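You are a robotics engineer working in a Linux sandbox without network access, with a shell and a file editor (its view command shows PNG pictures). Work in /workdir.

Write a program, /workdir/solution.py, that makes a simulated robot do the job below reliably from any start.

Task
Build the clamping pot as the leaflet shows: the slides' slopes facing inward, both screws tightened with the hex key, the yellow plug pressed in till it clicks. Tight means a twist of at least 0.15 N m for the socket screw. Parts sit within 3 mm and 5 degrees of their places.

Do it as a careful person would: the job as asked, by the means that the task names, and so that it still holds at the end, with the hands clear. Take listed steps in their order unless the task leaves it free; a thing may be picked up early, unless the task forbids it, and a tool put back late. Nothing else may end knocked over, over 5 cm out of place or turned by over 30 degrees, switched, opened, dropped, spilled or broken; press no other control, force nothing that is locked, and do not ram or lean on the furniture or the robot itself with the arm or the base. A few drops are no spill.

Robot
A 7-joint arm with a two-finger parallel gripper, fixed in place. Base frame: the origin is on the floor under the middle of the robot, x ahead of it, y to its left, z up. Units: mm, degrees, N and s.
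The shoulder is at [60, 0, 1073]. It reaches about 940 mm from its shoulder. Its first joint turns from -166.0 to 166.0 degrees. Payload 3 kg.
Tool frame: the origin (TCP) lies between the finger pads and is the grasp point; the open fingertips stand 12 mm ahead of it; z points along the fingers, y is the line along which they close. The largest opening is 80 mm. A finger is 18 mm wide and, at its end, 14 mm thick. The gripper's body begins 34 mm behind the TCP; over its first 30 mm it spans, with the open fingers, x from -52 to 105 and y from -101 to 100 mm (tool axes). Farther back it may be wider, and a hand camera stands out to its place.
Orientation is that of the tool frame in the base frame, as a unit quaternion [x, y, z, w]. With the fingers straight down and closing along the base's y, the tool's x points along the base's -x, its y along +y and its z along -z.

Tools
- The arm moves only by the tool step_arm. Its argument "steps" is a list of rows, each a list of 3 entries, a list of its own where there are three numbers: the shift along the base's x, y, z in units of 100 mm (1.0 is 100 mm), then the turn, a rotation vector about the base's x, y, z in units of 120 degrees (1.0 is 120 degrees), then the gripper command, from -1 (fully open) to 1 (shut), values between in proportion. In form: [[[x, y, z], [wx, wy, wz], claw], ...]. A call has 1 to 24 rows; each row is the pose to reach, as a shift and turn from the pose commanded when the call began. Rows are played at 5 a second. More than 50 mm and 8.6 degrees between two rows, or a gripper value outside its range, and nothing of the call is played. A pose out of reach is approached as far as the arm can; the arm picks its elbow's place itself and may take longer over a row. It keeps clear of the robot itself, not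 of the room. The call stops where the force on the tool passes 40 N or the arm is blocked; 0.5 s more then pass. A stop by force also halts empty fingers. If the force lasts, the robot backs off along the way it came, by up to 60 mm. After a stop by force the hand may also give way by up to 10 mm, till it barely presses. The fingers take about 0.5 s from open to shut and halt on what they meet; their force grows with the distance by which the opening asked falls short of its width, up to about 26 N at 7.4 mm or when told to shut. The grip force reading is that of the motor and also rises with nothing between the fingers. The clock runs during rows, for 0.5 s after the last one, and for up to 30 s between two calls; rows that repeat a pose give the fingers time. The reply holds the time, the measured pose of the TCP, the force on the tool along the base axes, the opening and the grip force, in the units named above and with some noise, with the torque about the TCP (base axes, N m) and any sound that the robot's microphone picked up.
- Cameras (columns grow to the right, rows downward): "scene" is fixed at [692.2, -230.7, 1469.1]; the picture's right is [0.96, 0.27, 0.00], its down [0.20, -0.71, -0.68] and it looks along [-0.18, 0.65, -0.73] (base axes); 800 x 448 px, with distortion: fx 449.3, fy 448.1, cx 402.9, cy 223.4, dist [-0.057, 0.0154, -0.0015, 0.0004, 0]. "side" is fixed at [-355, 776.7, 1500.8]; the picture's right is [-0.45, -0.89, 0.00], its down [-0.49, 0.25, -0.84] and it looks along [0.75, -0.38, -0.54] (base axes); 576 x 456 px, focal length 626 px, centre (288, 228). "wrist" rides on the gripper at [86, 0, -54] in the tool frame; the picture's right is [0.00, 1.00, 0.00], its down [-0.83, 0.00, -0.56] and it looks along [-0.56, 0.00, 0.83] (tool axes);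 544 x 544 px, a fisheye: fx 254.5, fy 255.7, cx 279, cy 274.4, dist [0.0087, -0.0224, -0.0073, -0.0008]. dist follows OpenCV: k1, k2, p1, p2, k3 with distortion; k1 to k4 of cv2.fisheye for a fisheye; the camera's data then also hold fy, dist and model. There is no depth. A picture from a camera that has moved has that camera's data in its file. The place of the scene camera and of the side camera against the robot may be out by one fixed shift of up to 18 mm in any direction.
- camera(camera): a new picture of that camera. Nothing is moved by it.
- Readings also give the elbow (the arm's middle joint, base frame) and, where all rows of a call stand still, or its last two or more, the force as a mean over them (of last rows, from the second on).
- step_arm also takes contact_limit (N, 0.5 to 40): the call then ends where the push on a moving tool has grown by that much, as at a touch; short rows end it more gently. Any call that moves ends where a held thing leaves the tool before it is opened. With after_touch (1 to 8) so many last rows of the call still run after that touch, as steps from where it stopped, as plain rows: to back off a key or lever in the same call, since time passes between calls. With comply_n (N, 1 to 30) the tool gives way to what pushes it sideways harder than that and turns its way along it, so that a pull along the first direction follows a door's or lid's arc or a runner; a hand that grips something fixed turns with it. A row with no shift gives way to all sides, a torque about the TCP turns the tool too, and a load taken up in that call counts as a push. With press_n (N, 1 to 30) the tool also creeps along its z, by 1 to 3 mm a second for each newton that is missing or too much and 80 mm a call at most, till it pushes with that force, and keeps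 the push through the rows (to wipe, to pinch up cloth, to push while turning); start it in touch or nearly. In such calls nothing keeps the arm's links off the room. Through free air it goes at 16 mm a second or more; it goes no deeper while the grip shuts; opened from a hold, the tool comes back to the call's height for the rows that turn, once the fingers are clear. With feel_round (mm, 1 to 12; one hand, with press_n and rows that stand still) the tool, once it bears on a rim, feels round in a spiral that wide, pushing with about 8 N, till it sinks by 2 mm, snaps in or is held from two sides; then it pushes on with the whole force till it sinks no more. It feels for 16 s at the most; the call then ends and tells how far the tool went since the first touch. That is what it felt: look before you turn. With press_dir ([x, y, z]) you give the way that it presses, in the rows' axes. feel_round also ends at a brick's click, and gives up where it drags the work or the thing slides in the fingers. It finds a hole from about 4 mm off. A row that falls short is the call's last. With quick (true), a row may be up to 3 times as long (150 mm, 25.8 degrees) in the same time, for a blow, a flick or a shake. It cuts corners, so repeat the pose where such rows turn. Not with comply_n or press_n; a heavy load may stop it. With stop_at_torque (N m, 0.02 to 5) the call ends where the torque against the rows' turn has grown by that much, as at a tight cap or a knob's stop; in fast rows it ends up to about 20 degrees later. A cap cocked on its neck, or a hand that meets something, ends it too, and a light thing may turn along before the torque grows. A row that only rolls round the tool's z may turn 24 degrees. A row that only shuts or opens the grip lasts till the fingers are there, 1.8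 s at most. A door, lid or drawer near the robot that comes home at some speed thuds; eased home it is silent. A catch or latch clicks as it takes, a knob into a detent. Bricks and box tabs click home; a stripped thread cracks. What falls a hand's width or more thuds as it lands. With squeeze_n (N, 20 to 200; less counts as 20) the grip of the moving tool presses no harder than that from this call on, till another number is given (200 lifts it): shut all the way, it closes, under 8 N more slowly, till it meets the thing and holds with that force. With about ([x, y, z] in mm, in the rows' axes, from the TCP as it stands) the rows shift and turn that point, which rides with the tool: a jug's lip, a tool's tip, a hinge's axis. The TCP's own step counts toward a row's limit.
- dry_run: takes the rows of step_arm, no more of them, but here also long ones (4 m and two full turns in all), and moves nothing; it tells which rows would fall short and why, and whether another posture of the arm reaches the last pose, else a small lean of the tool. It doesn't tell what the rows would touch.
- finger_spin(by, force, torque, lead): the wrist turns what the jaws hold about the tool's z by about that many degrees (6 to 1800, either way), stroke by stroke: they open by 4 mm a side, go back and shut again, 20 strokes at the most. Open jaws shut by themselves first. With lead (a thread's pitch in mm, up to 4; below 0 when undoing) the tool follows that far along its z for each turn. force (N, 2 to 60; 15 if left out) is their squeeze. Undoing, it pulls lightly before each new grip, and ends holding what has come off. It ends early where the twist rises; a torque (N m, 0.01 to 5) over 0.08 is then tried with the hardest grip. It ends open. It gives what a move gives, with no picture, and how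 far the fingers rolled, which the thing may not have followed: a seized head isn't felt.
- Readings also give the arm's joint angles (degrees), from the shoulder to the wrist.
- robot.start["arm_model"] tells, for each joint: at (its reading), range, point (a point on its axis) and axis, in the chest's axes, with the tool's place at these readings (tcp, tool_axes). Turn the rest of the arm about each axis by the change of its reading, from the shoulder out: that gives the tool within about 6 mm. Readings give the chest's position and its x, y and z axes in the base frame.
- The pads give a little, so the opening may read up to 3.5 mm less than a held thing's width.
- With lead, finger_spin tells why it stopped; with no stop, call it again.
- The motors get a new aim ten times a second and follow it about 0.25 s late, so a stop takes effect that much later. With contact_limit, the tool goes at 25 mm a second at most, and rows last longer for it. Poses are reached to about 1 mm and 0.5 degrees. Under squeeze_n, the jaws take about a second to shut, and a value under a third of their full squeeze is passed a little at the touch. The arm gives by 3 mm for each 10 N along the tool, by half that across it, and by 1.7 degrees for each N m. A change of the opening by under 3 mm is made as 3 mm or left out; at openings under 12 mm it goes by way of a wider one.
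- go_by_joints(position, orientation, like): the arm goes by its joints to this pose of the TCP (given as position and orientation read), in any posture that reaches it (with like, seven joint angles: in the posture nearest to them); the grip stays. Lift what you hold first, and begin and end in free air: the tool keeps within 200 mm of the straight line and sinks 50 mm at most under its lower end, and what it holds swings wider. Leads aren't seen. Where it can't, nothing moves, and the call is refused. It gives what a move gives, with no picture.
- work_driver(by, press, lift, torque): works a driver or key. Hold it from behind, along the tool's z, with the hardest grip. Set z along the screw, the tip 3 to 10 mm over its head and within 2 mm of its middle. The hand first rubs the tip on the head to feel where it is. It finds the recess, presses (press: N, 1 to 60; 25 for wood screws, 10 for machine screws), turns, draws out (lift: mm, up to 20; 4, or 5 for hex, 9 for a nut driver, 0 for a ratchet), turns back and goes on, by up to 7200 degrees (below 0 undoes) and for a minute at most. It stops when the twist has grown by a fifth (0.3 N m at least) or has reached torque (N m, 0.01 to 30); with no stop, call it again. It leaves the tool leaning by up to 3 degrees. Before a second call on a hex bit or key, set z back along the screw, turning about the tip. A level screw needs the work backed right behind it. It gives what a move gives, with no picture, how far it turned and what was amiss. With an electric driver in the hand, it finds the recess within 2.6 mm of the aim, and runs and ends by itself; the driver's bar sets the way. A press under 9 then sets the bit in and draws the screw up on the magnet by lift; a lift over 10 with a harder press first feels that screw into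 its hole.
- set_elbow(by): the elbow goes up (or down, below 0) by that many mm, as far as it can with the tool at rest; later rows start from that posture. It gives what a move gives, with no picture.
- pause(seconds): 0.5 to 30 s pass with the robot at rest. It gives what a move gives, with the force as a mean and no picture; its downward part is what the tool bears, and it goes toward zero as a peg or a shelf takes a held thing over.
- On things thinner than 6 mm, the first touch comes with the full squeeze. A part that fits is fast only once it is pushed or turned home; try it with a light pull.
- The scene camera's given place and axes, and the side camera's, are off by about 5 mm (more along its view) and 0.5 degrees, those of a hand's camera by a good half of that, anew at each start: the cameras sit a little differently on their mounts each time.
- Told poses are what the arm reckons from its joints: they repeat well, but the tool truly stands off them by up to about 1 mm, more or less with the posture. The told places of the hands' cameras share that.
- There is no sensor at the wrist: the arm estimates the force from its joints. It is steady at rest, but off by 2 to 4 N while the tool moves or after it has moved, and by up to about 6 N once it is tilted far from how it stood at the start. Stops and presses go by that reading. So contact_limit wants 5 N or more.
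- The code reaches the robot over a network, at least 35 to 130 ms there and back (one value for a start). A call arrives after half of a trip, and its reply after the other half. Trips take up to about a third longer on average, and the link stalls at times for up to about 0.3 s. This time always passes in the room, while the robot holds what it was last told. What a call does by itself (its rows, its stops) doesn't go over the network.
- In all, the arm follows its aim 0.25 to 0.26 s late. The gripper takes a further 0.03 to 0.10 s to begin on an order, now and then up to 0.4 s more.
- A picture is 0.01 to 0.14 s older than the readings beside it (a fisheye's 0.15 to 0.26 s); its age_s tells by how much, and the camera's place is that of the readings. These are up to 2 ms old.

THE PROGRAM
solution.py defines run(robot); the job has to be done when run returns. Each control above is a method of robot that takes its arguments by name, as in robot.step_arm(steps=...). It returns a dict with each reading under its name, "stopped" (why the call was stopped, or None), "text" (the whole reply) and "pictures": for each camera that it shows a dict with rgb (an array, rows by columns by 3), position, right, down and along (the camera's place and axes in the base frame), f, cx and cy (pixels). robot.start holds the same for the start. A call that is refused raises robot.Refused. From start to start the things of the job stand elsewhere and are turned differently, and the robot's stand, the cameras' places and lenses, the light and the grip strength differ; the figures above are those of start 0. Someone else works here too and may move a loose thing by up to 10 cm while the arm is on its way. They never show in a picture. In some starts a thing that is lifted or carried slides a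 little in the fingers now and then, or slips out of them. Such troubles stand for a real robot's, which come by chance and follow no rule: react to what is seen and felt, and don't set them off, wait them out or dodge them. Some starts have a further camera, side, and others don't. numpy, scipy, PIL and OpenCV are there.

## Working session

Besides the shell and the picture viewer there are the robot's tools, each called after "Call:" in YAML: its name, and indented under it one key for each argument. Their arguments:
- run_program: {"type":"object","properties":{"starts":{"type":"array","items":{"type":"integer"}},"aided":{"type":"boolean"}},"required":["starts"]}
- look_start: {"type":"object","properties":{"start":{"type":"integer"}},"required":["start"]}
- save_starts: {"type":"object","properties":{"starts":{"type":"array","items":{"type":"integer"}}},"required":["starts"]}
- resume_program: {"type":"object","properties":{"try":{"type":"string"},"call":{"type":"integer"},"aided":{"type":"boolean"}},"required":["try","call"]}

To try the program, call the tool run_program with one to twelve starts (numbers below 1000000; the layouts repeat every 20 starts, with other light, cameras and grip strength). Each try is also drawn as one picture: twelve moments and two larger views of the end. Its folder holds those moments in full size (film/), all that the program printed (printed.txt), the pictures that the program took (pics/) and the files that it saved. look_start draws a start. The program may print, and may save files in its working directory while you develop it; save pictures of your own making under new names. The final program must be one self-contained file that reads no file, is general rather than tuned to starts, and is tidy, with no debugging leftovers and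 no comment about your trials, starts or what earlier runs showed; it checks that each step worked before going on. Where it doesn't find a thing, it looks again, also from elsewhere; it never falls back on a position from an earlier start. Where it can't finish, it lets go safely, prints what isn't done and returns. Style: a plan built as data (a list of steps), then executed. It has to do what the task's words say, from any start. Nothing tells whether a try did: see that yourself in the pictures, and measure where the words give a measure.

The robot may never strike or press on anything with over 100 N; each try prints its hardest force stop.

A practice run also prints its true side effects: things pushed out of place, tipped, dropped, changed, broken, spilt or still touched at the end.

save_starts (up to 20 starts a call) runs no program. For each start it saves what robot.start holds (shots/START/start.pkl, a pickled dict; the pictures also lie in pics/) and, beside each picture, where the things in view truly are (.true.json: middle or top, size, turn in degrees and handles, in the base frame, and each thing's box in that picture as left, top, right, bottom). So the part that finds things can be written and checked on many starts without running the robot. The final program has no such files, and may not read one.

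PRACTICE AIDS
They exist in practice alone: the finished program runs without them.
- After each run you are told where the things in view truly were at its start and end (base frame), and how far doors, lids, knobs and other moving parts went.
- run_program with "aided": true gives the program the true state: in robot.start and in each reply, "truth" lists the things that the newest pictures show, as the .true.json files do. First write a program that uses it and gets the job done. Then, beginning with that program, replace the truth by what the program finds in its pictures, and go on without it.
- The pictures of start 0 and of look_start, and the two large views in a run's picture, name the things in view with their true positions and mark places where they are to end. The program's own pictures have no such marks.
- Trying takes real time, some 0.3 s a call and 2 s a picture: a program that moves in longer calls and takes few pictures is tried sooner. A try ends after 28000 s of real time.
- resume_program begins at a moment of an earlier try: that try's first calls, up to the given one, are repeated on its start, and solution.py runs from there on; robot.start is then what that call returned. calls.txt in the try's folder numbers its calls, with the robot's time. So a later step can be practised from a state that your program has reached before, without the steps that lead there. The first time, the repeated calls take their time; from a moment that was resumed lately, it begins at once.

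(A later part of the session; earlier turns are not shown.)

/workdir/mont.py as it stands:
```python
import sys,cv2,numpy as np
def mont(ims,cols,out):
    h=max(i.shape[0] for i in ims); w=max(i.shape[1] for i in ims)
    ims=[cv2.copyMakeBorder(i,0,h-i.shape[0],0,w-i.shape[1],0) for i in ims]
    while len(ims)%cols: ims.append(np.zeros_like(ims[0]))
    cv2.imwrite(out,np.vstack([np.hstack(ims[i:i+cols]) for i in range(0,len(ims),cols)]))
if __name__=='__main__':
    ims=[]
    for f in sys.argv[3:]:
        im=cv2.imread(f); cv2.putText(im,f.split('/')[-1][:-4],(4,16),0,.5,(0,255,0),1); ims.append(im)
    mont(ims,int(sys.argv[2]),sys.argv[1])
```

```bash
cd /workdir && cat src/50_find.py src/60_reach.py
```

```text
# ---------------------------------------------------------------- finding the kit

def disc(radius):
    size = int(np.ceil(radius))
    kernel = (np.hypot(*np.mgrid[-size:size + 1, -size:size + 1]) <= radius).astype(np.float32)
    return kernel / kernel.sum()


def spot(image, inner, outer):
    """How much more of the image lies within inner cells of each cell than in the ring out to outer."""
    within, all_of = (cv2.filter2D(image.astype(np.float32), -1, disc(r)) for r in (inner, outer))
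    return within - (all_of * outer ** 2 - within * inner ** 2) / (outer ** 2 - inner ** 2)


def kit_guesses(views):
    """Places to look for the housing: it stands between the blue cover and the red springs."""
    points = grid(np.array([0, 0, BENCH_GUESS + 30]), 1000, 4)
    guesses = []
    for view in views:
        shown = view.within(view.project(points), 1)
        blue, red = (view.sample(view.mask(colour), points) * shown for colour in ("blue", "red"))
        round_blue = spot(blue, 16.5, 25)
        springs = cv2.filter2D(np.minimum(np.maximum(spot(red, 2.5, 6), 0), red), -1, disc(24))
        for index in peaks(round_blue, 0.4, 20)[:3]:
            apart = np.linalg.norm(points - points[index], axis=-1)
            beside = springs * (apart > 280) * (apart < 480)
            middle = points[beside >= 0.9 * beside.max()].mean(0) if beside.max() > 0.005 else points[index]
            guesses.append((round_blue[index] + min(20 * beside.max(), 0.5), (points[index] + middle) / 2))
    return [place for _, place in sorted(guesses, key=lambda guess: -guess[0])]


def ring_pairs(view, centre, reach):
    """Poses of the things that have two green rings on a diagonal, as the housing and the cover do."""
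    points = grid(centre, reach, 1.0)
    green = view.sample(view.mask("green"), points) * view.within(view.project(points))
    score = spot(green, 8.5, 14)
    rings = [(score[index], points[index]) for index in peaks(score, 0.04, 10)[:12]]
    pairs = [(min(s, t), upright((a + b) / 2, heading(b - a) - 45)) for (s, a), (t, b) in itertools.combinations(rings, 2)
             if abs(np.linalg.norm(b - a) / np.hypot(2 * HOLE, 2 * HOLE) - 1) < 0.15]
    return [pose for _, pose in sorted(pairs, key=lambda pair: -pair[0])]


def find_housing(view, centre, reach, yaw=None):
    """The housing's pose from one view; of its two like headings, the one nearer to yaw."""
    for pose in ring_pairs(view, centre, reach):
        if view.sample(view.mask("blue"), carry(pose, ring(50, 24))).mean() < 0.2:
            if yaw is not None and abs(wrap(heading(pose[:, 0]) - yaw)) > 90:
                pose = pose @ upright((0, 0, 0), 180)
            pose, agree = fit(HOUSING, pose, [view], [5, 5, 15, 0.3, 0.3, 4], (8, 6, 4, 3, 2, 1.5))
            if agree > 0.5:
                return pose
    return None


def votes(views, points, measure, things=(), near=np.inf, doubt=0.3):
    """The mean of measure(view, points) at each point of a grid, over the views that show that point.

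    With more doubt, it takes more and nearer views to come up to that mean.
    """
    total, count = np.zeros((2, *points.shape[:2]), np.float32)
    coarse = points[1::3, 1::3]
    for view in views:
        distance = np.linalg.norm(coarse - view.eye, axis=-1)
        weight = 300 ** 2 / (distance ** 2 + 150 ** 2) * (distance < near)
        weight[weight > 0] *= view.shows(coarse[weight > 0], things, -1)
        weight = cv2.resize(weight, points.shape[1::-1])
        if weight.any():
            total[weight > 0] += weight[weight > 0] * measure(view, points[weight > 0])
            count += weight
    return total / (count + doubt)


def colour_at(colour):
    return lambda view, points: view.sample(view.mask(colour), points)


def find_slab(kind, views, housing, known):
    """The pose of the tray or the mat, by the colour just inside its rim against that just outside."""
    half, height = kind.shape.solids[0].corners[:, :2].max(0), -kind.shape.corners[:, 2].min()
    points = grid(housing[:3, 3] + Z * (height - HOUSING_HEIGHT), 520, 4)
    seen = votes(views, points, colour_at(kind.colour), known)
    seen *= heights(known, points * (1, 1, 0)) == 0
    guesses = []
    for yaw in range(0, 180, 5):
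        outside = (abs(grid(np.zeros(3), 180, 4) @ turn(Z * yaw))[..., :2] - half).max(-1)
        inner, outer = (outside > -16) & (outside <= 0), (outside > 4) & (outside < 20)
        score = cv2.filter2D(seen, -1, (inner / inner.sum() - outer / outer.sum()).astype(np.float32))
        guesses.append((score.max(), upright(points.reshape(-1, 3)[score.argmax()], yaw)))
    score, pose = max(guesses, key=lambda guess: guess[0])
    fits = [fit(kind.shape, pose @ upright((0, 0, 0), flip), views, [6, 6, 1, 0.1, 0.1, 3], (7, 5, 3, 2), known)
            for flip in (0, 180)]
    pose, agree = max(fits, key=lambda found: found[1])
    return Thing(kind, pose) if score > 0.3 and agree > 0.3 else None


def find_leaflet(views, housing):
    """The leaflet's pose, from the two blue pictures in its lowest row."""
    points = grid(housing[:3, 3] + Z * (LEAFLET_PICTURES[0][2] - HOUSING_HEIGHT), 440, 3)
    blue = votes(views, points, colour_at("blue"))
    score = spot(blue, 8, 16)
    found = []
    for first, second in itertools.permutations([points[index] for index in peaks(score, 0.15, 20)[:5]], 2):
        span = np.subtract(*LEAFLET_PICTURES[::-1])
        pose = upright(first, heading(second - first) - heading(span)) @ pose_of(-np.array(LEAFLET_PICTURES[0]))
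        if abs(np.linalg.norm(second - first) - np.linalg.norm(span)) < 20 and carry(inverse(pose), housing[:3, 3])[1] < 0:
            found.append(fit(LEAFLET, pose, views, [8, 8, 0.5, 0.1, 0.1, 3], (10, 7, 4, 2)))
    pose, agree = max(found, key=lambda pair: pair[1], default=(None, 0))
    return Thing(KINDS["leaflet"], pose) if agree > 0.25 else None


def heights(things, points):
    """The height of the highest of the things over each point of a level grid at height 0; 0 where there is none."""
    tops = np.zeros(points.shape[:2])
    for thing in things:
        for solid in thing.shape.solids:
            corners = carry(thing.pose, solid.corners)
            columns, rows = (slice(*np.searchsorted(line, (ends.min(), ends.max())))
                             for line, ends in ((points[0, :, 0], corners[:, 0]), (points[:, 0, 1], corners[:, 1])))
            if tops[rows, columns].size:
                tops[rows, columns] = np.maximum(tops[rows, columns], solid.tops(thing.pose, points[rows, columns]))
    return tops


# ---------------------------------------------------------------- finding the parts

SURE = 0.64      # a part that matches the pictures this well needs no rival
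FLAT, LEANING = (3, 3, 0.2, 0.7, 0.7, 10), (3, 3, 3, 10, 10, 10)        # how far the pose of a part may be out


def pin_at(view, points):
    """How well the sides and the rim of a pin that stood on each of the points would match the edges in the view."""
    grey = np.log(view.smooth().mean(2) + 12)
    slopes = np.dstack([cv2.Sobel(grey, -1, 1, 0), cv2.Sobel(grey, -1, 0, 1)]) / 0.2

    def edge(pixels, outward):
        slope, outward = np.mean([sample(slopes, at) for at in pixels], axis=0), unit(outward)
        askew = slope[..., 0] * outward[..., 1] - slope[..., 1] * outward[..., 0]
        return np.clip(abs((slope * outward).sum(-1)) - abs(askew), -1, 1)

    across = unit(np.cross(points - view.eye, Z))
    foot, top = view.project(points), view.project(points + 30 * Z)
    side, back = (view.project(points + 30 * Z + way) - top for way in (across, np.cross(Z, across)))
    sides = [edge([foot + (top - foot) * share + way for share in (0.3, 0.5, 0.7, 0.85)], way) for way in (-3.8 * side, 3.8 * side)]
    rim = [edge([top + way], way) for way in (x * side + y * back for x, y, _ in ring(3.6, 8))]
    return np.min(sides, axis=0) + 2 * np.mean(rim, axis=0)


def likely_places(kind, views, centre, reach, supports, others):
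    """Points on the bench or on a support over which a part of that kind may lie, the likeliest first."""
    if not kind.rests:
        return []
    step = 4 if kind.radius > 22 else 2 if kind.colour else 1.5
    points = grid(np.r_[centre[:2], 0], reach, step)
    free = heights(others, points) == 0
    points[..., 2] = heights(supports, points)
    lying = kind.resting(kind.rests[0][0])
    middles = points + Z * carry(lying, kind.middle)[2]
    if kind.colour is None:
        seen = votes(views, points + 22 * Z, lambda view, at: pin_at(view, at - 22 * Z), supports + others, 280, 5)
        score = (seen + spot(seen, 1, 4)) / 4
    else:
        seen = votes(views, middles, colour_at(kind.colour), supports + others, 340)
        size = np.sqrt(np.prod(np.ptp(carry(lying, kind.shape.corners), axis=0)[:2])) / 2
        score = spot(seen, size / step, (1.3 * size + 6) / step)
    score *= free & (points[..., 2] < points[..., 2].min() + 70)
    return [points[index] for index in peaks(score, 0.1, 0.8 * kind.radius / step)]


def fill(kind, poses, shifts, view, cells=40):
    """For each pose and shift, how much more of the kind's colour lies inside the outline than just outside."""
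    middle = carry(poses[0], kind.middle)
    centre = view.project(middle)
    outlines = [view.project(np.array([carry(pose, solid.corners) for pose in poses])) - centre for solid in kind.shape.solids]
    cell = max(abs(pixels).max() for pixels in outlines) / (cells / 2 - 4)
    kernels = []
    for index in range(len(poses)):
        inside = np.zeros((cells, cells), np.uint8)
        for pixels in outlines:
            cv2.fillConvexPoly(inside, cv2.convexHull(((pixels[index] / cell + cells / 2) * 16).astype(np.int32)), 1, shift=4)
        outside = cv2.dilate(inside, np.ones((5, 5))) - inside
        kernels.append((inside / inside.sum() - outside / outside.sum()).ravel())
    window = (np.dstack(np.mgrid[:cells, :cells][::-1]).reshape(-1, 2) - cells / 2) * cell
    scores = kernels @ sample(view.mask(kind.colour), view.project(middle + shifts) + window[:, None])
    if len(kind.greens):
        marks = view.project(np.array([carry(pose, kind.greens) for pose in poses])[:, :, None] + shifts)
        scores += (sample(view.mask("green"), marks) - sample(view.mask(kind.colour), marks) + 1).mean(1)
    return scores


def contrast(kind, pose, views, things):
    """How much more of the kind's colour lies just inside the outline than just outside, where that shows."""
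    steps = [np.zeros(1)]
    for view in views:
        points, pixels, _, normals = outline(view, kind.shape, pose, things, True)
        steps.append(sample(view.mask(kind.colour), pixels - 2.5 * normals) - sample(view.mask(kind.colour), pixels + 2.5 * normals))
    return max(np.concatenate(steps).mean(), 0)


def best_views(views, point, things, count=4):
    """The nearest views that show the point, from different directions."""
    chosen = []
    for view in sorted(views, key=lambda view: np.linalg.norm(view.eye - point)):
        if len(chosen) < count and view.shows(point + ring(3, 4), things, -1).all() \
                and all(angle_between(view.eye - point, other.eye - point) > 10 for other in chosen):
            chosen.append(view)
    return chosen


def settle(kind, pose, views, things, spread=FLAT, axes=None):
    """The part that is near that pose, with a score from 0 to 1 for how well it matches the views."""
    if kind.colour:
        pose, agree = fit(kind.shape, pose, views, spread, (7, 4, 2.5), things, axes, kind.colour)
    if kind.crisp:
        pose, agree = fit(kind.shape, pose, views, spread, (3.5, 2, 1.5), things, axes)
    return Thing(kind, pose, agree * (np.sqrt(contrast(kind, pose, views, things)) if kind.colour else 1))


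def best_of(things):
    return max(things, key=lambda thing: thing.score)


def shortlist(kind, poses, slack, views, things):
    """Of these poses, each shifted by up to slack, those that suit the colours best; with a score, and the views to use."""
    middle = carry(poses[0], kind.middle)
    views = best_views(views, middle + Z * 0.3 * np.ptp(kind.shape.corners @ poses[0][2, :3]), things)
    if len(views) < 2 or not kind.colour:
        return float(len(views) > 1), poses, views
    shifts = grid(np.zeros(3), slack, 1.25).reshape(-1, 3)
    scores, chosen = np.mean([fill(kind, poses, shifts, view) for view in views], axis=0), []
    for index in np.argsort(-scores.max(1)):
        if len(chosen) < 2 + len(poses) // 24 and scores[index].max() > 0.8 * scores.max() \
                and all(np.linalg.norm(change_between(poses[index], other)[3:]) > 1.6 * kind.grain for other in chosen):
            chosen.append(shifted(poses[index], shifts[scores[index].argmax()]))
    return scores.max() + (slack == 0), chosen, views


def overlap(thing, other):
    """Whether the two would fill the same space."""
    return any((solid.gaps(carry(inverse(a.pose), b.middle)) < 2).all()
               for a, b in ((thing, other), (other, thing)) for solid in a.shape.solids)


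def detect(kind, views, centre, reach, supports, others):
    """The parts of that kind within reach of the centre, the surest first."""
    trays = [thing.pose for thing in supports if thing.kind.name == "tray"]
    nests, square = [tray @ nest for tray in trays for nest in kind.nests], sum(heading(tray[:, 0]) for tray in trays)
    guesses = [(list(poses), 0) for place, poses in itertools.groupby(nests, key=lambda pose: tuple(pose[:2, 3].round()))
               if np.abs(place - centre[:2]).max() < reach]
    for place in likely_places(kind, views, centre, reach, supports, others)[:2 + min(int(reach / 40), 2 * kind.count + 2)]:
        for height in np.unique(heights(supports, grid(place * (1, 1, 0), 7, 7)).round(1)):
            guesses.append(([kind.resting(down, np.r_[place[:2], height], square + yaw) for down, period in kind.rests[:None if kind.colour else 1]
                             for yaw in np.arange(0, period or 1, kind.grain)], 10))
    found, things = [], supports + others
    for promise, poses, seen_in in sorted((shortlist(kind, *guess, views, things) for guess in guesses), key=lambda entry: -entry[0]):
        sure = [thing for thing in found if thing.score > SURE]
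        if promise > 0.2 and poses and len(sure) < kind.count and not any(overlap(Thing(kind, poses[0]), thing) for thing in sure):
            found.append(best_of(settle(kind, pose, seen_in, things) for pose in poses))
    parts = []
    for thing in sorted(found, key=lambda thing: -thing.score):
        if thing.score > 0.3 and not any(overlap(thing, other) for other in others + parts):
            parts.append(thing)
    return parts


# ---------------------------------------------------------------- planning moves and views

BULK_MARGIN = 4.0       # the hand's body is less well known than the fingers


def hand_clearance(room, pose, sweep, opening, enough):
    """The least gap, up to enough, that the hand leaves on its way from the pose by sweep."""
    enough = room.clearance(hand(opening), pose, sweep, enough)
    toward = pose[:3, :3].T @ (SHOULDER - pose[:3, 3])
    for shape, at in ((BULK, pose), (WRIST, pose @ upright((0, 0, 0), heading(toward)))):
        if enough > 0:
            enough = room.clearance(shape, at, sweep, enough + BULK_MARGIN) - BULK_MARGIN
    return enough


def route(room, start, goal, opening, load, lowest):
    """Poses that lead up, across and down to the goal, as low as is safe. The load is a thing in the tool's axes."""
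    def clear(pose, after):
        sweep = after[:3, 3] - pose[:3, 3]
        return hand_clearance(room, pose, sweep, opening, 14) >= 14 and (
            load is None or room.clearance(load.shape, pose @ load.pose, sweep, 14) >= 14)

    for height in max(lowest, min(start[2, 3], goal[2, 3])) + np.arange(0, 200, 15):
        corners = [shifted(pose, Z * max(0, height - pose[2, 3])) for pose in (start, goal)]
        path = corners[:1] + between(*corners)
        if all(map(clear, path, path[1:] + path[-1:])):
            break
    return [*corners, goal]


def view_poses(arm, room, targets, distance):
    """Free and reachable tool poses that have one of the targets in the middle of the picture."""
    poses = [arm.pose_to_see(target, heading(target - SHOULDER) + yaw, tilt, distance)
             for target in targets for yaw in range(-90, 181, 45) for tilt in (-15, 0, 20)]
    return [pose for pose in poses if strain(pose) < -8 and hand_clearance(room, pose, 150 * Z, 80, 15) >= 15]


def choose_views(earlier, candidates, spots, things, times, near, least):
    """Of the candidate views, the few with which each spot is seen that many times, from near and from different sides."""
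    def sight(view):
        rays = view.eye - spots
        return view.shows(spots, things, -1) * ramp(np.linalg.norm(rays, axis=1), 1.15 * near, near), unit(rays)

    def take(index):
        seen[:] += worth[index]
        worth[:] = np.minimum(worth, np.where(worth[index] > 0, np.linalg.norm(rays - rays[index], axis=2) / 0.6, 1))

    if not candidates:
        return []
    worth, rays = map(np.array, zip(*map(sight, earlier + candidates)))
    seen, chosen = np.zeros(len(spots)), []
    for first in range(len(earlier)):
        take(first)
    while True:
        gains = (np.exp(-seen) * np.minimum(worth, np.maximum(times - seen, 0))).sum(1)
        if gains.max() < least:
            return chosen
        take(gains.argmax())
        chosen.append((earlier + candidates)[gains.argmax()])
```

```bash
cd /workdir && cat src/65_grasp.py lib.py ed.py
```

```text
# ---------------------------------------------------------------- planning how to take and put a part

MOST_LEAN = 57.0
GAPS = ((12.0, 0.0), (6.0, 0.5))        # by how much the fingers open wider than the part, and the cost of that
SQUARE = [(0, 0)]                       # by how much the fingers come askew: about the vertical, and about the level
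ROLLED = [(0, roll) for roll in (0, -7, 7, -14, 14)]
ASKEW = [(yaw, roll) for yaw in (0, -8, 8, -16, 16) for _, roll in ROLLED]
RELEASE = 6.0
ELBOW_ROOM = Shape().body(drum(35, 3, 30))
MARGINS = ((1, 0.6, np.inf), (2, 0.6, 1.0), (2, 2.0, 0.25), (4, 0.6, 0.5), (7, 0.6, 0.2))      # sideways, upward, cost if less
LOW_CORNERS = np.vstack([box((97,), (-16, 16), (-46,)), box((-52,), (-22, 22), (-49,)), box((-21, 21), (-102, 102), (-34,))])


@functools.lru_cache(maxsize=None)
def fingertips(opening):
    ends = box(np.linspace(-9, 9, 5), (0, 4.7, 9.3, 14), (12,))
    sides = box((-9, 9), (0, 7, 14), (7, 2, -4))
    return np.vstack([(np.vstack([ends, sides]) + Y * opening / 2) * (1, side, 1) for side in (1, -1)])


@dataclass(eq=False)
class Hold:
    """The tool turned one way against a part, and the places where its centre may then be. All in the part's axes."""
    width: float
    rotation: np.ndarray
    places: np.ndarray
    costs: np.ndarray


@functools.lru_cache(maxsize=None)
def holds(kind):
    """A hold is the cheaper, the more of the part lies well inside the pads."""
    found, offsets = [], box(np.arange(-13.5, 14, 1.5), [0], np.arange(-24, 8.0))
    twins = np.array(kind.twins)[:, :3, :3]
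    for pinch in kind.pinches:
        middle, choices = pinch.patch.mean(0), []
        for flip, pitch in itertools.product((0, 180), range(0, 360, 10)):
            rotation = swing(Y, pinch.axis) @ turn(Y * pitch) @ turn(Z * flip)
            if any(abs(twins @ rotation - earlier).max((1, 2)).min() < 0.04 for earlier, _, _ in choices):
                continue
            x, _, z = np.moveaxis((pinch.patch - middle) @ rotation - offsets[:, None], -1, 0)
            covered = (ramp(9 - abs(x), 0.5, 6) * ramp(12 - z, 0.3, 4) * ramp(z, -6, -3)).sum(1)
            choices.append((rotation, middle + offsets @ rotation.T, covered))
        best = max(covered.max() for *_, covered in choices)
        for rotation, places, covered in choices:
            good = covered > 0.05 * best
            tips = places[good, None] + fingertips(pinch.width + 5) @ rotation.T
            good[good] = np.all([solid.gaps(tips).max(2).min(1) > 1.2 for solid in kind.shape.solids], axis=0)
            if good.any():
                off_centre = ((places[good] - middle) @ rotation[:, 0] / 12) ** 2
                found.append(Hold(pinch.width, rotation, places[good], 0.4 * (best / covered[good]) ** 0.8 + 0.3 * off_centre))
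    return found


def suits(hold, pose, most_lean):
    """Whether, with the part at that pose, the fingers close about level and point down enough."""
    _, closing, fingers = pose[2, :3] @ hold.rotation
    return abs(closing) < 0.2 and -fingers > np.cos(np.radians(most_lean))


@dataclass(eq=False)
class Reach:
    """One end of a move: a hold on the part at some pose, with what each of the hold's places costs there."""
    hold: Hold
    pose: np.ndarray
    opening: float
    costs: np.ndarray
    spent: bool = False


@dataclass
class Move:
    tool: np.ndarray        # where the part is taken
    way: list               # the shifts that lead away from there
    opening: float
    width: float
    held: np.ndarray        # the part's pose in the tool's axes
    goal: np.ndarray = None         # its pose as it is let go
    cost: float = 0.0
    settled: np.ndarray = None      # its pose after that, where it is only put down to be taken anew


class Planner:
    """Finds ways to carry a part among the other things."""

    def __init__(self, things):
        self.things, self.room, self.maps = things, Room(things), {}

    def ground(self, points):
        """Under each point, the heights that the fingers have to stay above, one for each of the margins."""
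        centre = tuple((points.reshape(-1, 3)[0, :2] / 50).round() * 50)
        if centre not in self.maps:
            tops = heights(self.things, grid(np.r_[centre, 0], 150, 1.0)).astype(np.float32)
            self.maps[centre] = np.dstack([cv2.dilate(tops, (disc(side) > 0).astype(np.uint8)) + up for side, up, _ in MARGINS])
        cells = (points[..., :2] - centre + 150.5).astype(int).clip(0, 300)
        return self.maps[centre][cells[..., 1], cells[..., 0]]

    def reach(self, hold, pose, opening, extra=0.0, floor=0.0):
        """The hold on a part at that pose, in a list that is empty if the arm or the fingers can't get there."""
        tool = pose @ pose_of(hold.places[hold.costs.argmin()], hold.rotation)
        if strain(tool) > 0:
            return []
        outposts = np.vstack([fingertips(opening) @ tool[:3, :3].T, LOW_CORNERS @ tool[:3, :3].T - Z * BULK_MARGIN])
        tips = carry(pose, hold.places)[:, None] + outposts
        costs = np.where((tips[..., 2:] < np.maximum(self.ground(tips), floor)).any(1), [cost for *_, cost in MARGINS], 0).sum(1)
        lean, yaw, bearing = lean_and_yaw(tool)
        costs += extra + lean @ lean / 30 ** 2 + ((yaw - bearing - 30) / 250) ** 2 + ramp(strain(tool), -25, 0)
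        return [Reach(hold, pose, opening, costs)] if np.isfinite(costs).any() else []

    def takes(self, part, skews):
        """The ways to close the fingers on the part. Coming at it askew, they line it up as they close."""
        found, floor = [], part.corners[:, 2].min() + part.kind.sill
        for hold, twin in itertools.product(holds(part.kind), part.kind.twins):
            pose = part.pose @ twin
            closing = pose[:3, :3] @ hold.rotation[:, 1]
            for (yaw, roll), (gap, extra) in itertools.product(skews, GAPS) if suits(hold, pose, MOST_LEAN) else ():
                skew = np.hypot(yaw, roll)
                turned = pose_of(part.middle, turn(Z * yaw + np.cross(closing, Z) * roll)) @ pose_of(-part.middle) @ pose
                cost = extra + skew / 10 + 5 * abs(closing[2])
                found += self.reach(hold, turned, hold.width + gap + 0.25 * skew, cost, floor)
        return found

    def way_out(self, part, tool, opening, straight=False):
        """Shifts by which the hand gets from the tool pose into the open with the part: straight up, or along the fingers."""
        rise = Z * (3 + max(0, self.ground(part.corners)[:, 3].max() - part.corners[:, 2].min()))
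        for way in ([np.maximum(rise, 40 * Z)], [rise, rise - 55 * tool[:3, 2]])[:1 if straight else 2]:
            stops = [Z, *way, way[-1] + 120 * Z]
            if all(hand_clearance(self.room, shifted(tool, a), b - a, opening, 0.5) >= 0.5 for a, b in zip(stops, stops[1:])) \
                    and self.room.clearance(part.shape, shifted(part.pose, way[-1]), 120 * Z, 2) >= 2:
                return way
        return None

    def moves(self, kind, takes, goals, most_lean=MOST_LEAN):
        """The ways to bring a part to one of the goals with one hold, the best first."""
        options = []
        for hold, group in itertools.groupby(takes, key=lambda take: take.hold):
            puts = [put for goal in goals if suits(hold, goal, most_lean) for put in self.reach(hold, goal, hold.width + RELEASE)]
            for take in group if puts else ():
                totals = hold.costs + take.costs + np.array([put.costs for put in puts])
                options += [(total[best], best, take, put) for put, total, best in zip(puts, totals, totals.argmin(1))]
        for cost, best, take, put in sorted(options, key=lambda option: option[0]):
            if cost < np.inf and not take.spent and not put.spent:
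                grip = pose_of(take.hold.places[best], take.hold.rotation)
                if not (way := self.way_out(Thing(kind, take.pose), take.pose @ grip, take.opening)):
                    take.spent = True
                    continue
                put.spent = True
                if self.way_out(Thing(kind, put.pose), put.pose @ grip, put.opening, straight=True):
                    yield Move(take.pose @ grip, way, take.opening, take.hold.width, inverse(grip), put.pose, cost)

    def to_seats(self, part, seats, most_lean, skews):
        goals = [seat @ twin for seat in seats for twin in part.kind.twins]
        return self.moves(part.kind, self.takes(part, skews), goals, most_lean)

    def to_rests(self, part, places, rests, skews):
        """Moves to one of the places, in each of the part's first so many rests."""
        kind, takes = part.kind, self.takes(part, skews) if rests else []
        for down, period in kind.rests[:rests]:
            flats = [kind.resting(down, place, yaw) for place in places for yaw in range(0, period or 1, 45)]
            goals = [(goal @ twin, flat) for flat in flats for goal in set_downs(kind, flat) for twin in kind.twins]
            for move in self.moves(kind, takes, [goal for goal, _ in goals]):
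                yield replace(move, settled=next(flat for goal, flat in goals if goal is move.goal))

    def choices(self, part, seats, most_lean, places):
        """Moves to a seat, or else to a rest from which the next hold gets farther; the plainest first."""
        kind, leads_on = part.kind, {}
        yield from itertools.takewhile(lambda move: move.cost < 3, self.to_seats(part, seats, most_lean, SQUARE))
        yield from self.to_seats(part, seats, most_lean, ROLLED)
        for skews in (SQUARE, ASKEW):
            for move in self.to_rests(part, places, part.rest + 1, skews):
                after, key = Thing(kind, move.settled), move.settled.tobytes()
                if key not in leads_on:
                    leads_on[key] = any(self.to_seats(after, seats, most_lean, SQUARE)) \
                        or any(self.to_rests(after, places, after.rest, SQUARE))
                if leads_on[key]:
                    yield move

    def free_places(self, housing):
        """Places on the bench beside the housing where a part can be put down, those nearest to the robot first."""
        places = [place for place in ring(145, 16, housing[:3, 3] - Z * HOUSING_HEIGHT)
                  if self.room.clearance(ELBOW_ROOM, pose_of(place), Z, 1) >= 1]
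        return sorted(places, key=lambda place: np.linalg.norm(place - SHOULDER))[:2]


def set_downs(kind, flat):
    """Poses from which a part that is let go settles in the flat one, rather than toppling the other way."""
    def tipped(tip):
        part = Thing(kind, nudged(flat, np.r_[0, 0, 0, tip]))
        return Thing(kind, shifted(part.pose, Z * (Thing(kind, flat).corners[:, 2].min() + 1.5 - part.corners[:, 2].min())))

    axes = np.unique([flat[:3, :3] @ pinch.axis for pinch in kind.pinches], axis=0)
    tips = [axis * tip for axis in axes for tip in kind.tips if abs(axis[2]) < 0.1]
    return [tipped(0 * Z).pose] + [tipped(tip).pose for tip in tips if tipped(1.25 * tip).middle[2] > tipped(1.15 * tip).middle[2]]
import re,copy,glob,pickle,json,sys,time
for _f in sorted(glob.glob('/workdir/src/*.py')): exec(compile(open(_f).read(),_f,'exec'))
np.set_printoptions(precision=2,suppress=True,linewidth=200)
sys.path.insert(0,'/workdir')
from mont import mont
def draw(view,items,scale=2,crop=None,gain=1.4,things=(),outline=False):
    im=cv2.resize(np.clip(view.image[...,::-1]*gain,0,255).astype(np.uint8),None,fx=scale,fy=scale,interpolation=cv2.INTER_CUBIC)
    for shape,pose in items:
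        P,_=shape.edges_from(carry(inverse(pose),view.eye),outline)
        P=carry(pose,P)
        P=P[view.shows(P,things)]
        for u in (view.project(P)+.5)*scale-.5: cv2.circle(im,(int(round(u[0])),int(round(u[1]))),1 if scale>1.2 else 0,(255,0,255),-1)
    if crop is not None:
        c=(view.project(np.array(crop[0],float))*scale).astype(int); r=int(crop[1]*scale)
        im=cv2.copyMakeBorder(im,r,r,r,r,0)[max(c[1],0):c[1]+2*r,max(c[0],0):c[0]+2*r]
    return np.ascontiguousarray(im)
TRUTHS={int(k):v for k,v in json.load(open('/workdir/truths.json')).items()}
def true(s,name): return [t for t in TRUTHS[s%20] if name in t['name']]
def load(s):
    d=pickle.load(open(glob.glob(f'/workdir/runs/00[56]_start{s}/views.pkl')[0],'rb'))
    return [View(v['pic'],v['tool'],v['w'],d['mount']) for v in d['views']],d
def runviews(run):
    d=pickle.load(open(glob.glob(f'/workdir/runs/{run}*/views.pkl')[0],'rb'))
    V=[View(v['pic'],v['tool'],v['w'],d['mount']) for v in d['views']]
    for v,e in zip(V,d['views']): v.tag=e['tag']
    return V,d
def tcpcrop(v,size=320,r=95,items=(),z=8): return cv2.resize(draw(v,items,scale=4,crop=(carry(v.tool,Z*z),r),gain=1.4),(size,size),interpolation=cv2.INTER_AREA)
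def survey(s):
    d=pickle.load(open(glob.glob(f'/workdir/runs/01[56]_start{s%20+20}/views.pkl')[0],'rb'))
    V=[View(v['pic'],v['tool'],v['w'],d['mount']) for v in d['views']]
    return V,{k:Thing(KINDS[k],p) for k,p in d['fixtures'].items()}
def dataset(run):
    d=pickle.load(open(glob.glob(f'/workdir/runs/{run}/views.pkl')[0],'rb'))
    V=[View(v['pic'],v['tool'],v['w'],d['mount']) for v in d['views']]
    for v,e in zip(V,d['views']): v.tag=e['tag']
    b=Bench.__new__(Bench); b.arm=Arm.__new__(Arm); b.arm.mount=d['mount']; b.fitted=[]; b.load=None
    b.fixtures={k:Thing(KINDS[k],p) for k,p in d['fixtures'].items()}; b.views=[v for v in V[1:] if v.tag=='scan']
    b.loose=[Thing(KINDS[n],p,sc) for n,p,sc in d.get('loose',[])]
    return b,V
def sub(f,a,b,n=1):
    f=f if '.' in f else __import__('glob').glob(f'/workdir/src/{f}*')[0]
    s=open(f).read(); assert s.count(a)>=1,(f,a); open(f,'w').write(s.replace(a,b) if n==0 else s.replace(a,b,n))
def cut(f,a,b,new):
    f=f if '.' in f else __import__('glob').glob(f'/workdir/src/{f}*')[0]
    s=open(f).read(); i=s.index(a); j=s.index(b,i) if b else len(s); open(f,'w').write(s[:i]+new+s[j:])
```

Call:
run_program:
  starts: [54]

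```text
start 54: the program ran to its end; ended at 1563 s after 640 calls; force stops 1, the hardest at 40 N; side effects: none; picture: runs/018_start54/film.png
truly, at the start (base frame, mm): pot housing middle [575.0, 348.0, 762.0], turned 69.0 degrees; bronze slide middle [371.0, 460.0, 760.0], turned -47.0 degrees; die spring middle [410.0, 417.0, 760.0], turned 43.0 degrees; bronze slide middle [407.0, 494.0, 760.0], turned -47.0 degrees; die spring middle [447.0, 451.0, 760.0], turned 43.0 degrees; bronze slide middle [412.0, 565.0, 748.0], turned -134.0 degrees; die spring middle [483.0, 485.0, 760.0], turned 43.0 degrees; bronze slide middle [374.0, 541.0, 748.0], turned -136.0 degrees; die spring middle [520.0, 519.0, 760.0], turned 43.0 degrees; centre bush middle [663.0, 167.0, 779.0], turned -39.0 degrees; pot cover middle [755.0, 208.0, 780.0], turned -39.0 degrees; dowel pin middle [601.0, 101.0, 761.0], turned -39.0 degrees; dowel pin middle [632.0, 76.0, 761.0], turned -39.0 degrees; socket screw middle [629.0, 136.0, 763.0], turned -39.0 degrees; socket screw middle [660.0, 110.0, 763.0], turned -39.0 degrees; chip plug middle [680.0, 37.0, 766.0], turned -39.0 degrees
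truly, at the end (base frame, mm): pot housing middle [575.0, 348.0, 762.0], turned 69.0 degrees; bronze slide middle [566.0, 324.0, 785.0], turned -111.0 degrees; die spring middle [592.0, 393.0, 785.0], turned -21.0 degrees; bronze slide middle [599.0, 339.0, 785.0], turned -20.0 degrees; die spring middle [558.0, 302.0, 785.0], turned -21.0 degrees; bronze slide middle [551.0, 358.0, 785.0], turned 159.0 degrees; die spring middle [529.0, 365.0, 785.0], turned -111.0 degrees; bronze slide middle [584.0, 372.0, 785.0], turned 70.0 degrees; die spring middle [620.0, 331.0, 785.0], turned -112.0 degrees; centre bush middle [575.0, 348.0, 787.0], turned -43.0 degrees; pot cover middle [575.0, 348.0, 800.0], turned 69.0 degrees; dowel pin middle [594.0, 306.0, 787.0], turned 36.0 degrees; dowel pin middle [556.0, 390.0, 787.0], turned 40.0 degrees; socket screw middle [533.0, 329.0, 794.0], turned -134.0 degrees; socket screw middle [617.0, 367.0, 794.0], turned -108.0 degrees; chip plug middle [576.0, 348.0, 819.0], turned -149.0 degrees
1, -0.1, 0.1]
[1204 #176]   STOP  | turned: 71.0 F [1.2, -0.9, 0.7] w 17.5 at [31.7, -34.1, 28.2]
[1211 #177]    key_over 0.50 [0.1, -0.3, 0.1, -0.0, -0.1, -0.0]
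[1211 #177]    see_pot 0.87 [0.2, -0.4, 0.3, 0.0, -0.1, 0.1]
[1259 #177]   STOP the twist has grown | turned: 239.0 F [1.0, -1.3, 3.2] w 17.5 at [32.2, -31.8, 21.3]
[1262 #177]   STOP  | out of reach, approached as far as the arm can: row 1 F [1.7, -2.1, 1.8] w 17.5 at [31.8, -31.4, 42.0]
[1266 #178]    key_over 0.43 [-0.5, -0.2, 0.1, 0.0, 0.3, -0.0]
[1266 #178]    see_pot 0.82 [0.1, -0.2, 0.3, 0.0, -0.0, 0.1]
[1330 #178]   STOP  | turned: 302.0 F [1.8, -1.0, 3.3] w 17.5 at [-34.4, 32.2, 31.5]
[1338 #179]    key_over 0.44 [0.2, -0.0, 0.1, -0.2, 0.2, -0.0]
[1338 #179]    see_pot 0.79 [-0.1, -0.0, 0.4, 0.0, -0.0, 0.2]
[1398 #179]   STOP  | turned: 944.0 F [2.1, -1.4, 1.7] w 17.5 at [-33.9, 31.6, 29.2]
[1404 #180]    key_over 0.47 [-0.2, -0.2, 0.0, 0.1, -0.0, 0.0]
[1404 #180]    see_pot 0.79 [-0.1, -0.0, 0.3, 0.0, -0.0, 0.2]
[1449 #180]   STOP the twist has grown | turned: 308.0 F [2.5, -3.0, 1.7] w 17.5 at [-34.2, 32.9, 21.4]
Done: tighten both screws with the hex key.
[1452 #180]   STOP  | out of reach, approached as far as the arm can: row 1 F [1.3, -1.4, 1.7] w 17.5 at [-34.3, 32.8, 41.7]
[1465 #180] let go at [-202.8, -224.4, -39.1] F [3.4, 1.8, 3.7]
Done: put the key back.
[1476 #181]   STOP  | out of reach, approached as far as the arm can: row 1 F [3.0, -1.3, 2.5] w 79.7 at [-282.7, -218.5, 26.7]
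[1486 #182] confirm plug [680.3, 36.4, 766.3] (0, np.float64(0.83), [0.1, 0.2, 0.6], 'lean 0')
[1486 #182] move 20/-7 -> 20/-0 w 38 51.8 cost 5.1  ways 1
[1494 #183]    take plug 0.93 [0.1, 0.2, 0.0] [-0.0, 0.0, 0.0]
[1510 #183] took w 35.8 [-0.4, 0.0, 0.3]
[1515 #184]    see_load plug 0.52 [0.1, -0.0, 0.1] [-0.0, -1.0, -0.0]
[1515 #184]    see_load* plug 0.64 [-0.3, 0.6, 0.5] [0.0, -2.0, 0.0]
[1515 #184]    see_pot 0.76 [-0.2, 0.0, 0.4, 0.1, -0.0, 0.3]
[1519 #184] let go at [0.2, 0.1, 27.5] F [3.4, -1.8, 3.3]
[1532 #187]    see_pot 0.72 [-0.3, 0.0, 0.4, 0.1, 0.0, -0.1]
[1532 #187]    inspect plug 0.82 [0.1, -0.8, -1.6] [1.0, 0.0, -2.0]
Done: put the plug into the cover.
[1535 #187]   STOP  | out of reach, approached as far as the arm can: row 1 F [1.9, -1.4, 0.8] w 16.6 at [0.5, 3.0, 90.6]
[1541 #187]   STOP  | heard: snap F [1.9, -0.6, 4.4] w 16.6 at [-0.4, -0.6, 57.2]
Stopped: the plug did not click. Not done: press the plug in till it clicks; take the hand away.
[1563 #187] END cpu 102 wall 1993
```

```bash
cd /workdir && cut -c1-170 runs/018_start54/printed.txt | head -150
```

```text
[70 #18]   STOP  | out of reach, approached as far as the arm can: row 1 F [-0.7, -0.8, 1.2] w 79.9 at [-104.9, -275.1, 57.5]
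[76 #20]   STOP  | out of reach, approached as far as the arm can: row 1 F [0.7, 0.3, 3.1] w 79.9 at [118.3, 71.3, 60.0]
Done: find the kit.
[118 #24]   STOP  | out of reach, approached as far as the arm can: row 1 F [0.1, 0.0, 1.5] w 79.9 at [-140.0, -143.5, 48.9]
[121 #25] confirm bush [662.9, 167.1, 779.4] (0, np.float64(0.38), [0.8, -0.6, 0.2], 'lean 1')
[121 #25] move 0/-0 -> 0/-0 w 30 42.0 cost 0.5  ways 1
[125 #25]   STOP  | out of reach, approached as far as the arm can: row 1 F [1.0, -1.7, 1.5] w 42.0 at [-137.6, -143.0, 48.8]
[130 #26]    take bush 0.40 [0.2, -0.2, -0.0] [-0.0, -0.0, -0.0]
[138 #26] took w 29.3 [0.1, 0.0, -0.1]
[140 #27]    see_load bush 0.42 [0.1, 0.0, 0.1] [-0.0, 0.0, -0.0]
[140 #27]    see_load* bush 0.66 [2.0, 0.3, -2.0] [-1.0, -1.0, 0.0]
[140 #27]    see_pot 0.74 [-0.3, -0.4, 0.4, -0.0, -0.1, 0.1]
[143 #27]   STOP stopped in row 8: the force on the tool changed by as much as was asked; th |  F [-0.8, -1.5, 4.1] w 29.3 at [-0.7, 0.3, 30.6]
[146 #27]   STOP stopped in row 4: it sank and bears again, or is held from two sides; the c | the tool went since the first touch: [-0.9, -1.0, -10.4] F [-0.8, -0.6, 2.3
[146 #27] let go at [-2.2, 0.8, 20.1] F [-0.8, -0.6, 2.3]
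[160 #30]    see_pot 0.81 [0.1, -0.1, 0.1, 0.0, -0.0, -0.0]
[160 #30]    inspect bush 0.50 [-0.1, 0.5, 1.6] [2.0, -1.0, 3.0]
Done: put the bush into the bore.
[168 #33] confirm slide [371.3, 459.8, 760.1] (0, np.float64(0.69), [-0.4, -0.3, 0.6], 'lean 1')
[168 #33] move 1/-1 -> 0/-0 w 16 28.0 cost 1.1  ways 1
[177 #34]    take slide 0.71 [0.4, -0.2, 0.1] [-0.0, 0.0, 0.0]
[184 #34] took w 15.1 [-0.3, 0.0, 0.1]
[185 #34]   STOP  | out of reach, approached as far as the arm can: row 1 F [0.2, 0.6, 1.2] w 15.1 at [33.0, 230.6, 17.0]
[188 #35]    see_load slide 0.66 [-0.0, 0.0, -0.2] [-0.0, 0.0, 0.0]
[188 #35]    see_load* slide 0.70 [0.8, -0.0, -1.0] [-0.0, -1.0, 0.0]
[188 #35]    see_pot 0.73 [-0.5, -0.2, 0.5, 0.0, -0.1, -0.1]
[193 #35] let go at [-26.5, -0.1, 1.3] F [0.1, -1.6, 3.4]
[206 #38]    see_pot 0.79 [-0.3, 0.2, 0.4, -0.0, 0.0, -0.1]
[206 #38]    inspect slide 0.71 [-0.2, 0.5, 0.6] [2.0, -1.0, 2.0]
[217 #41] confirm slide [374.2, 541.3, 747.3] (3, np.float64(0.75), [0.4, -0.3, 0.4], 'lean 90')
[217 #41] move 30/0 -> -30/0 w 22 34.0 cost 3.6 stage ways 1
[225 #42]    take slide 0.78 [0.4, 0.3, 0.3] [0.0, -0.0, -1.0]
[233 #42] took w 21.1 [-0.1, 0.0, 0.1]
[241 #42]   STOP  | out of reach, approached as far as the arm can: row 13 (row 13: joint 6 at its end (1 is a F [0.3, -1.0, 1.5] w 21.1 at [-75.5, 122.1, -28.6]
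[241 #42] let go at [-75.5, 122.1, -28.6] F [0.3, -1.0, 1.5]
[250 #43]   STOP  | out of reach, approached as far as the arm can: row 1 F [0.2, -1.2, 2.5] w 79.9 at [-76.9, 121.7, 15.4]
[256 #45] confirm slide [433.4, 319.6, 748.1] (0, np.float64(0.78), [-0.1, -5.1, -0.4], 'lean 0')
[256 #45] move -0/0 -> 0/-0 w 16 28.0 cost 1.1  ways 1
[259 #45]   STOP  | out of reach, approached as far as the arm can: row 1 F [0.2, -2.5, 1.8] w 27.6 at [-78.3, 123.0, 15.2]
[266 #46]    take slide 0.81 [-1.1, -0.3, -0.0] [0.0, -0.0, -0.0]
[274 #46] took w 15.1 [0.7, 0.0, -0.0]
[277 #47]    see_load slide 0.56 [-0.1, 0.0, -0.4] [0.0, -0.0, -0.0]
[277 #47]    see_load* slide 0.69 [-1.4, -0.2, 0.4] [0.0, -1.0, -1.0]
[277 #47]    see_pot 0.77 [0.1, 0.2, 0.2, 0.1, 0.0, 0.2]
[281 #47] let go at [27.6, -0.2, 2.9] F [2.3, 3.8, 1.8]
[295 #50]    see_pot 0.81 [0.1, 0.0, 0.1, 0.1, -0.1, 0.1]
[295 #50]    inspect slide 0.71 [0.0, 0.3, 0.7] [-0.0, -2.0, 0.0]
[297 #50]   STOP  | out of reach, approached as far as the arm can: row 1 F [1.2, -1.8, 1.6] w 79.9 at [23.9, 0.4, 52.2]
[306 #53] confirm slide [412.2, 564.5, 747.4] (3, np.float64(0.62), [0.1, -0.1, 0.9], 'lean 91')
[306 #53] move 31/1 -> -30/0 w 22 34.0 cost 3.4 stage ways 1
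[314 #54]    take slide 0.61 [0.4, -0.0, 0.3] [0.0, -0.0, -0.0]
[322 #54] took w 21.1 [0.6, 0.0, -0.2]
[330 #54] let go at [-140.8, 33.8, -33.2] F [-0.6, 0.2, 2.3]
[339 #55]   STOP  | out of reach, approached as far as the arm can: row 1 F [-0.3, -1.2, 2.5] w 79.9 at [-142.5, 32.6, 14.5]
[345 #57] confirm slide [495.0, 227.3, 748.1] (0, np.float64(0.63), [-3.4, -3.2, 0.0], 'lean 0')
[345 #57] move -0/-0 -> -0/-0 w 16 28.0 cost 1.4  ways 1
[350 #58]    take slide 0.74 [0.8, 0.2, 0.0] [0.0, -0.0, -0.0]
[357 #58] took w 14.9 [-0.4, 0.0, -0.3]
[360 #59]    see_load slide 0.81 [-0.1, 0.0, -0.7] [-0.0, 0.0, 0.0]
[360 #59]    see_load* slide 0.86 [0.4, 0.1, -1.3] [-0.0, -0.0, 0.0]
[360 #59]    see_pot 0.84 [-0.2, 0.1, 0.2, 0.1, -0.1, 0.0]
[364 #59] let go at [0.0, 25.9, 1.5] F [-0.3, 0.0, 2.5]
[376 #62]    see_pot 0.82 [0.0, 0.1, -0.1, 0.1, 0.0, 0.0]
[376 #62]    inspect slide 0.70 [-0.0, -1.6, -0.1] [-0.0, 1.0, -0.0]
[385 #65] confirm slide [697.8, 527.8, 802.8] (4, np.float64(0.52), [-0.3, -2.9, -5.7], 'lean 180')
[392 #65]   STOP  | out of reach, approached as far as the arm can: row 1 F [0.5, -1.0, 1.8] w 79.9 at [154.6, -68.4, 122.8]
[406 #69]   STOP  | out of reach, approached as far as the arm can: row 1 F [1.0, 0.1, 1.5] w 79.9 at [-253.6, -147.3, 93.7]
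[458 #84]   STOP  | out of reach, approached as far as the arm can: row 1 F [0.3, -2.3, 3.8] w 79.9 at [-27.7, -245.0, 58.1]
[475 #88]   STOP  | out of reach, approached as far as the arm can: row 1 F [0.2, -1.2, 1.6] w 79.9 at [45.8, 250.8, 59.3]
[481 #90] survey ['leaflet', 'tray', 'mat', 'other job'] cov0:71 key0:53 plu0:84 sli0:70 spr0:81 spr0:69 spr0:64 spr0:63 scr0:70 scr0:69 pin0:69 pin0:68
Trying again: no slide could be taken.
[508 #93] confirm slide [468.3, 520.9, 760.3] (0, np.float64(0.7), [-0.4, -0.2, 0.7], 'lean 1')
[508 #93] move 1/-1 -> 0/0 w 16 28.0 cost 1.3  ways 1
[515 #94]    take slide 0.66 [0.4, -0.4, 0.0] [-0.0, 0.0, 1.0]
[523 #94] took w 14.9 [0.9, 0.0, -0.4]
[525 #95]    see_load slide 0.69 [-0.1, 0.0, -0.6] [-0.0, 0.0, 0.0]
[525 #95]    see_load* slide 0.75 [0.3, 0.2, -1.1] [-0.0, -1.0, 0.0]
[525 #95]    see_pot 0.82 [0.1, -0.5, 0.1, 0.1, 0.0, 0.2]
[529 #95] let go at [-0.1, -26.6, 1.9] F [1.8, -0.5, 1.3]
[545 #98]    see_pot 0.80 [0.0, -0.0, 0.0, 0.2, 0.0, 0.1]
[545 #98]    inspect slide 0.75 [-0.4, 0.1, 0.7] [0.0, 0.0, 2.0]
Done: put the slides into the channels, slopes inward.
[549 #99]   STOP  | out of reach, approached as far as the arm can: row 1 F [1.0, -1.2, 1.2] w 79.7 at [5.5, 175.6, 26.4]
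[555 #101] confirm spring [410.9, 417.2, 760.3] (0, np.float64(0.71), [-0.3, -0.1, 0.1], 'lean 90')
[555 #101] move -0/0 -> 0/-0 w 16 28.0 cost 1.4  ways 1
[562 #102]    take spring 0.83 [0.1, 0.2, 0.0] [0.0, -0.0, 0.0]
[570 #102] took w 14.6 [0.3, 0.0, -0.4]
[571 #102]   STOP  | out of reach, approached as far as the arm can: row 1 F [0.4, -1.3, 0.9] w 14.6 at [7.4, 178.9, 16.3]
[574 #103]    see_load spring 0.37 [-0.0, -0.0, 0.1] [0.0, 0.0, 0.0]
[574 #103]    see_load* spring 0.55 [-0.3, 0.1, 0.1] [-0.0, 5.0, -0.0]
[574 #103]    see_pot 0.79 [0.1, 0.2, 0.1, 0.0, -0.0, 0.1]
[579 #103] let go at [47.8, 0.1, 3.3] F [0.8, 0.2, 2.1]
[592 #106]    see_pot 0.80 [0.3, -0.1, -0.0, 0.1, 0.0, 0.2]
[592 #106]    inspect spring 0.83 [-0.3, 0.4, 0.6] [2.0, -0.0, -0.0]
[600 #109] confirm spring [447.3, 451.6, 760.3] (0, np.float64(0.65), [0.1, -0.2, 0.3], 'lean 90')
[600 #109] move -0/0 -> 0/-0 w 16 28.0 cost 1.4  ways 1
[608 #110]    take spring 0.74 [0.2, 0.5, 0.0] [-0.0, 0.0, -1.0]
[615 #110] took w 14.6 [0.5, 0.0, -0.4]
[618 #111]    see_load spring 0.39 [-0.0, 0.0, 0.0] [-0.0, 0.0, -0.0]
[618 #111]    see_load* spring 0.58 [-0.3, 0.2, -0.4] [0.0, 6.0, -0.0]
[618 #111]    see_pot 0.63 [0.1, -0.3, 0.4, 0.0, -0.0, -0.5]
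[623 #111]   STOP stopped in row 14: the force on the tool passed its limit at 40 N (the read |  F [0.9, -0.5, 2.7] w 14.6 at [-48.4, 0.1, 4.6]
[623 #111] let go at [-48.4, 0.1, 4.6] F [0.9, -0.5, 2.7]
[636 #113]   STOP  | out of reach, approached as far as the arm can: row 1 F [1.8, -1.6, 0.8] w 79.9 at [-51.0, -2.8, 50.9]
[638 #114]    see_pot 0.74 [-0.1, 0.2, 0.1, 0.1, 0.1, 0.0]
[638 #114]    inspect spring 0.88 [-0.6, 0.5, -0.0] [3.0, -1.0, -1.0]
[647 #117] confirm spring [520.9, 519.3, 760.1] (0, np.float64(0.68), [-0.4, 0.1, 0.5], 'lean 90')
[647 #117] move -0/0 -> -0/-0 w 16 28.0 cost 1.5  ways 1
[654 #118]    take spring 0.77 [0.1, 0.2, 0.0] [-0.0, 0.0, -0.0]
[662 #118] took w 14.6 [0.5, 0.0, 0.1]
[667 #119]    see_load spring 0.24 [0.0, -0.0, 0.2] [-0.0, 0.0, -0.0]
[667 #119]    see_load* spring 0.46 [-0.8, -0.1, 0.4] [-0.0, 6.0, -0.0]
[667 #119]    see_pot 0.76 [0.2, 0.2, -0.2, 0.0, -0.0, -0.4]
[672 #119] let go at [0.2, -48.0, 3.5] F [3.1, -0.5, 1.7]
[684 #122]    see_pot 0.78 [-0.1, -0.1, -0.0, 0.1, 0.1, -0.1]
[684 #122]    inspect spring 0.84 [-0.2, 0.3, 0.2] [-2.0, 0.0, -1.0]
[692 #125] confirm spring [483.7, 485.7, 760.2] (0, np.float64(0.69), [0.4, -0.5, 0.3], 'lean 90')
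[692 #125] move -0/0 -> -0/-0 w 16 28.0 cost 1.5  ways 1
[700 #126]    take spring 0.79 [-0.1, 0.4, 0.0] [-0.0, 0.0, -0.0]
[707 #126] took w 14.6 [0.6, 0.0, 0.4]
[708 #126]   STOP  | out of reach, approached as far as the arm can: row 1 F [2.6, -2.5, 1.7] w 14.6 at [96.0, 133.7, 16.7]
[714 #127]    see_load spring 0.37 [0.0, -0.0, 0.0] [0.0, 0.0, 0.0]
[714 #127]    see_load* spring 0.54 [-0.3, 0.0, -0.1] [0.0, 5.0, 0.0]
[714 #127]    see_pot 0.83 [-0.1, 0.3, 0.1, 0.0, -0.0, -0.2]
[719 #127] let go at [0.3, 48.5, 3.9] F [-0.4, -1.2, 6.8]
[731 #130]    see_pot 0.79 [0.0, 0.4, -0.1, 0.2, -0.1, -0.6]
[731 #130]    inspect spring 0.71 [-0.9, 0.1, 0.6] [-1.0, 0.0, 1.0]
Done: put the springs behind the slides.
[741 #133] confirm pin [601.1, 101.0, 761.4] (0, np.float64(0.52), [0.1, 0.0, 0.0], 'lean 0')
[741 #133] move -0/-0 -> 0/0 w 8 20.0 cost 0.9  ways 1
[746 #133]   STOP  | out of reach, approached as far as the arm can: row 1 F [2.4, -1.9, 0.3] w 19.7 at [-208.9, -103.9, 25.4]
[749 #134]    take pin 0.32 [0.0, -0.2, 0.0] [-0.0, -0.0, -0.0]
[757 #134] took w 7.0 [-0.1, 0.0, 0.2]
[760 #135]    see_load pin 0.18 [-0.1, -0.0, -0.0] [0.0, -0.0, -0.0]
[760 #135]    see_load* pin 0.37 [0.2, -0.0, -1.3] [0.0, 1.0, -0.0]
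[760 #135]    see_pot 0.85 [-0.5, -0.2, -0.1, 0.1, -0.0, -0.0]
[765 #135] let go at [-33.6, -33.7, 19.4] F [6.1, -4.4, 3.5]
[770 #135]   STOP  | out of reach, approached as far as the arm can: row 1 F [1.8, -2.3, -0.3] w 79.9 at [-34.7, -33.6, 68.3]
[779 #137]   STOP  | out of reach, approached as far as the arm can: row 1 F [2.1, -2.1, 2.4] w 79.9 at [-34.9, -33.4, 55.5]
[782 #138]    see_pot 0.78 [-0.2, 0.0, -0.4, 0.1, -0.0, -0.0]
[782 #138]    inspect pin 0.60 [0.0, 0.5, 0.4] [3.0, -2.0, -1.0]
[795 #141] confirm pin [632.5, 75.8, 761.5] (0, np.float64(0.66), [0.2, -0.1, 0.1], 'lean 0')
[795 #141] move 0/-0 -> 0/0 w 8 20.0 cost 0.8  ways 1
[805 #142]    take pin 0.59 [-0.2, -0.1, -0.0] [0.0, 0.0, -0.0]
[812 #142] took w 7.0 [0.6, 0.0, 0.5]
[816 #143]    see_load pin 0.66 [0.1, -0.0, 0.0] [0.0, 0.0, -0.0]
[816 #143]    see_load* pin 0.78 [0.6, -0.1, -0.8] [-0.0, 2.0, -0.0]
[816 #143]    see_pot 0.83 [0.0, 0.1, -0.4, 0.0, -0.0, -0.1]
[820 #143]   STOP stopped in row 9: the force on the tool changed by as much as was asked; th |  F [0.6, -1.3, 2.6] w 7.0 at [32.5, 31.9, 29.0]
[822 #143]   STOP stopped in row 4: it sank and bears again, or is held from two sides; the c | the tool went since the first touch: [-0.4, -0.2, -10.0] F [1.6, -1.1, 2.4
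```

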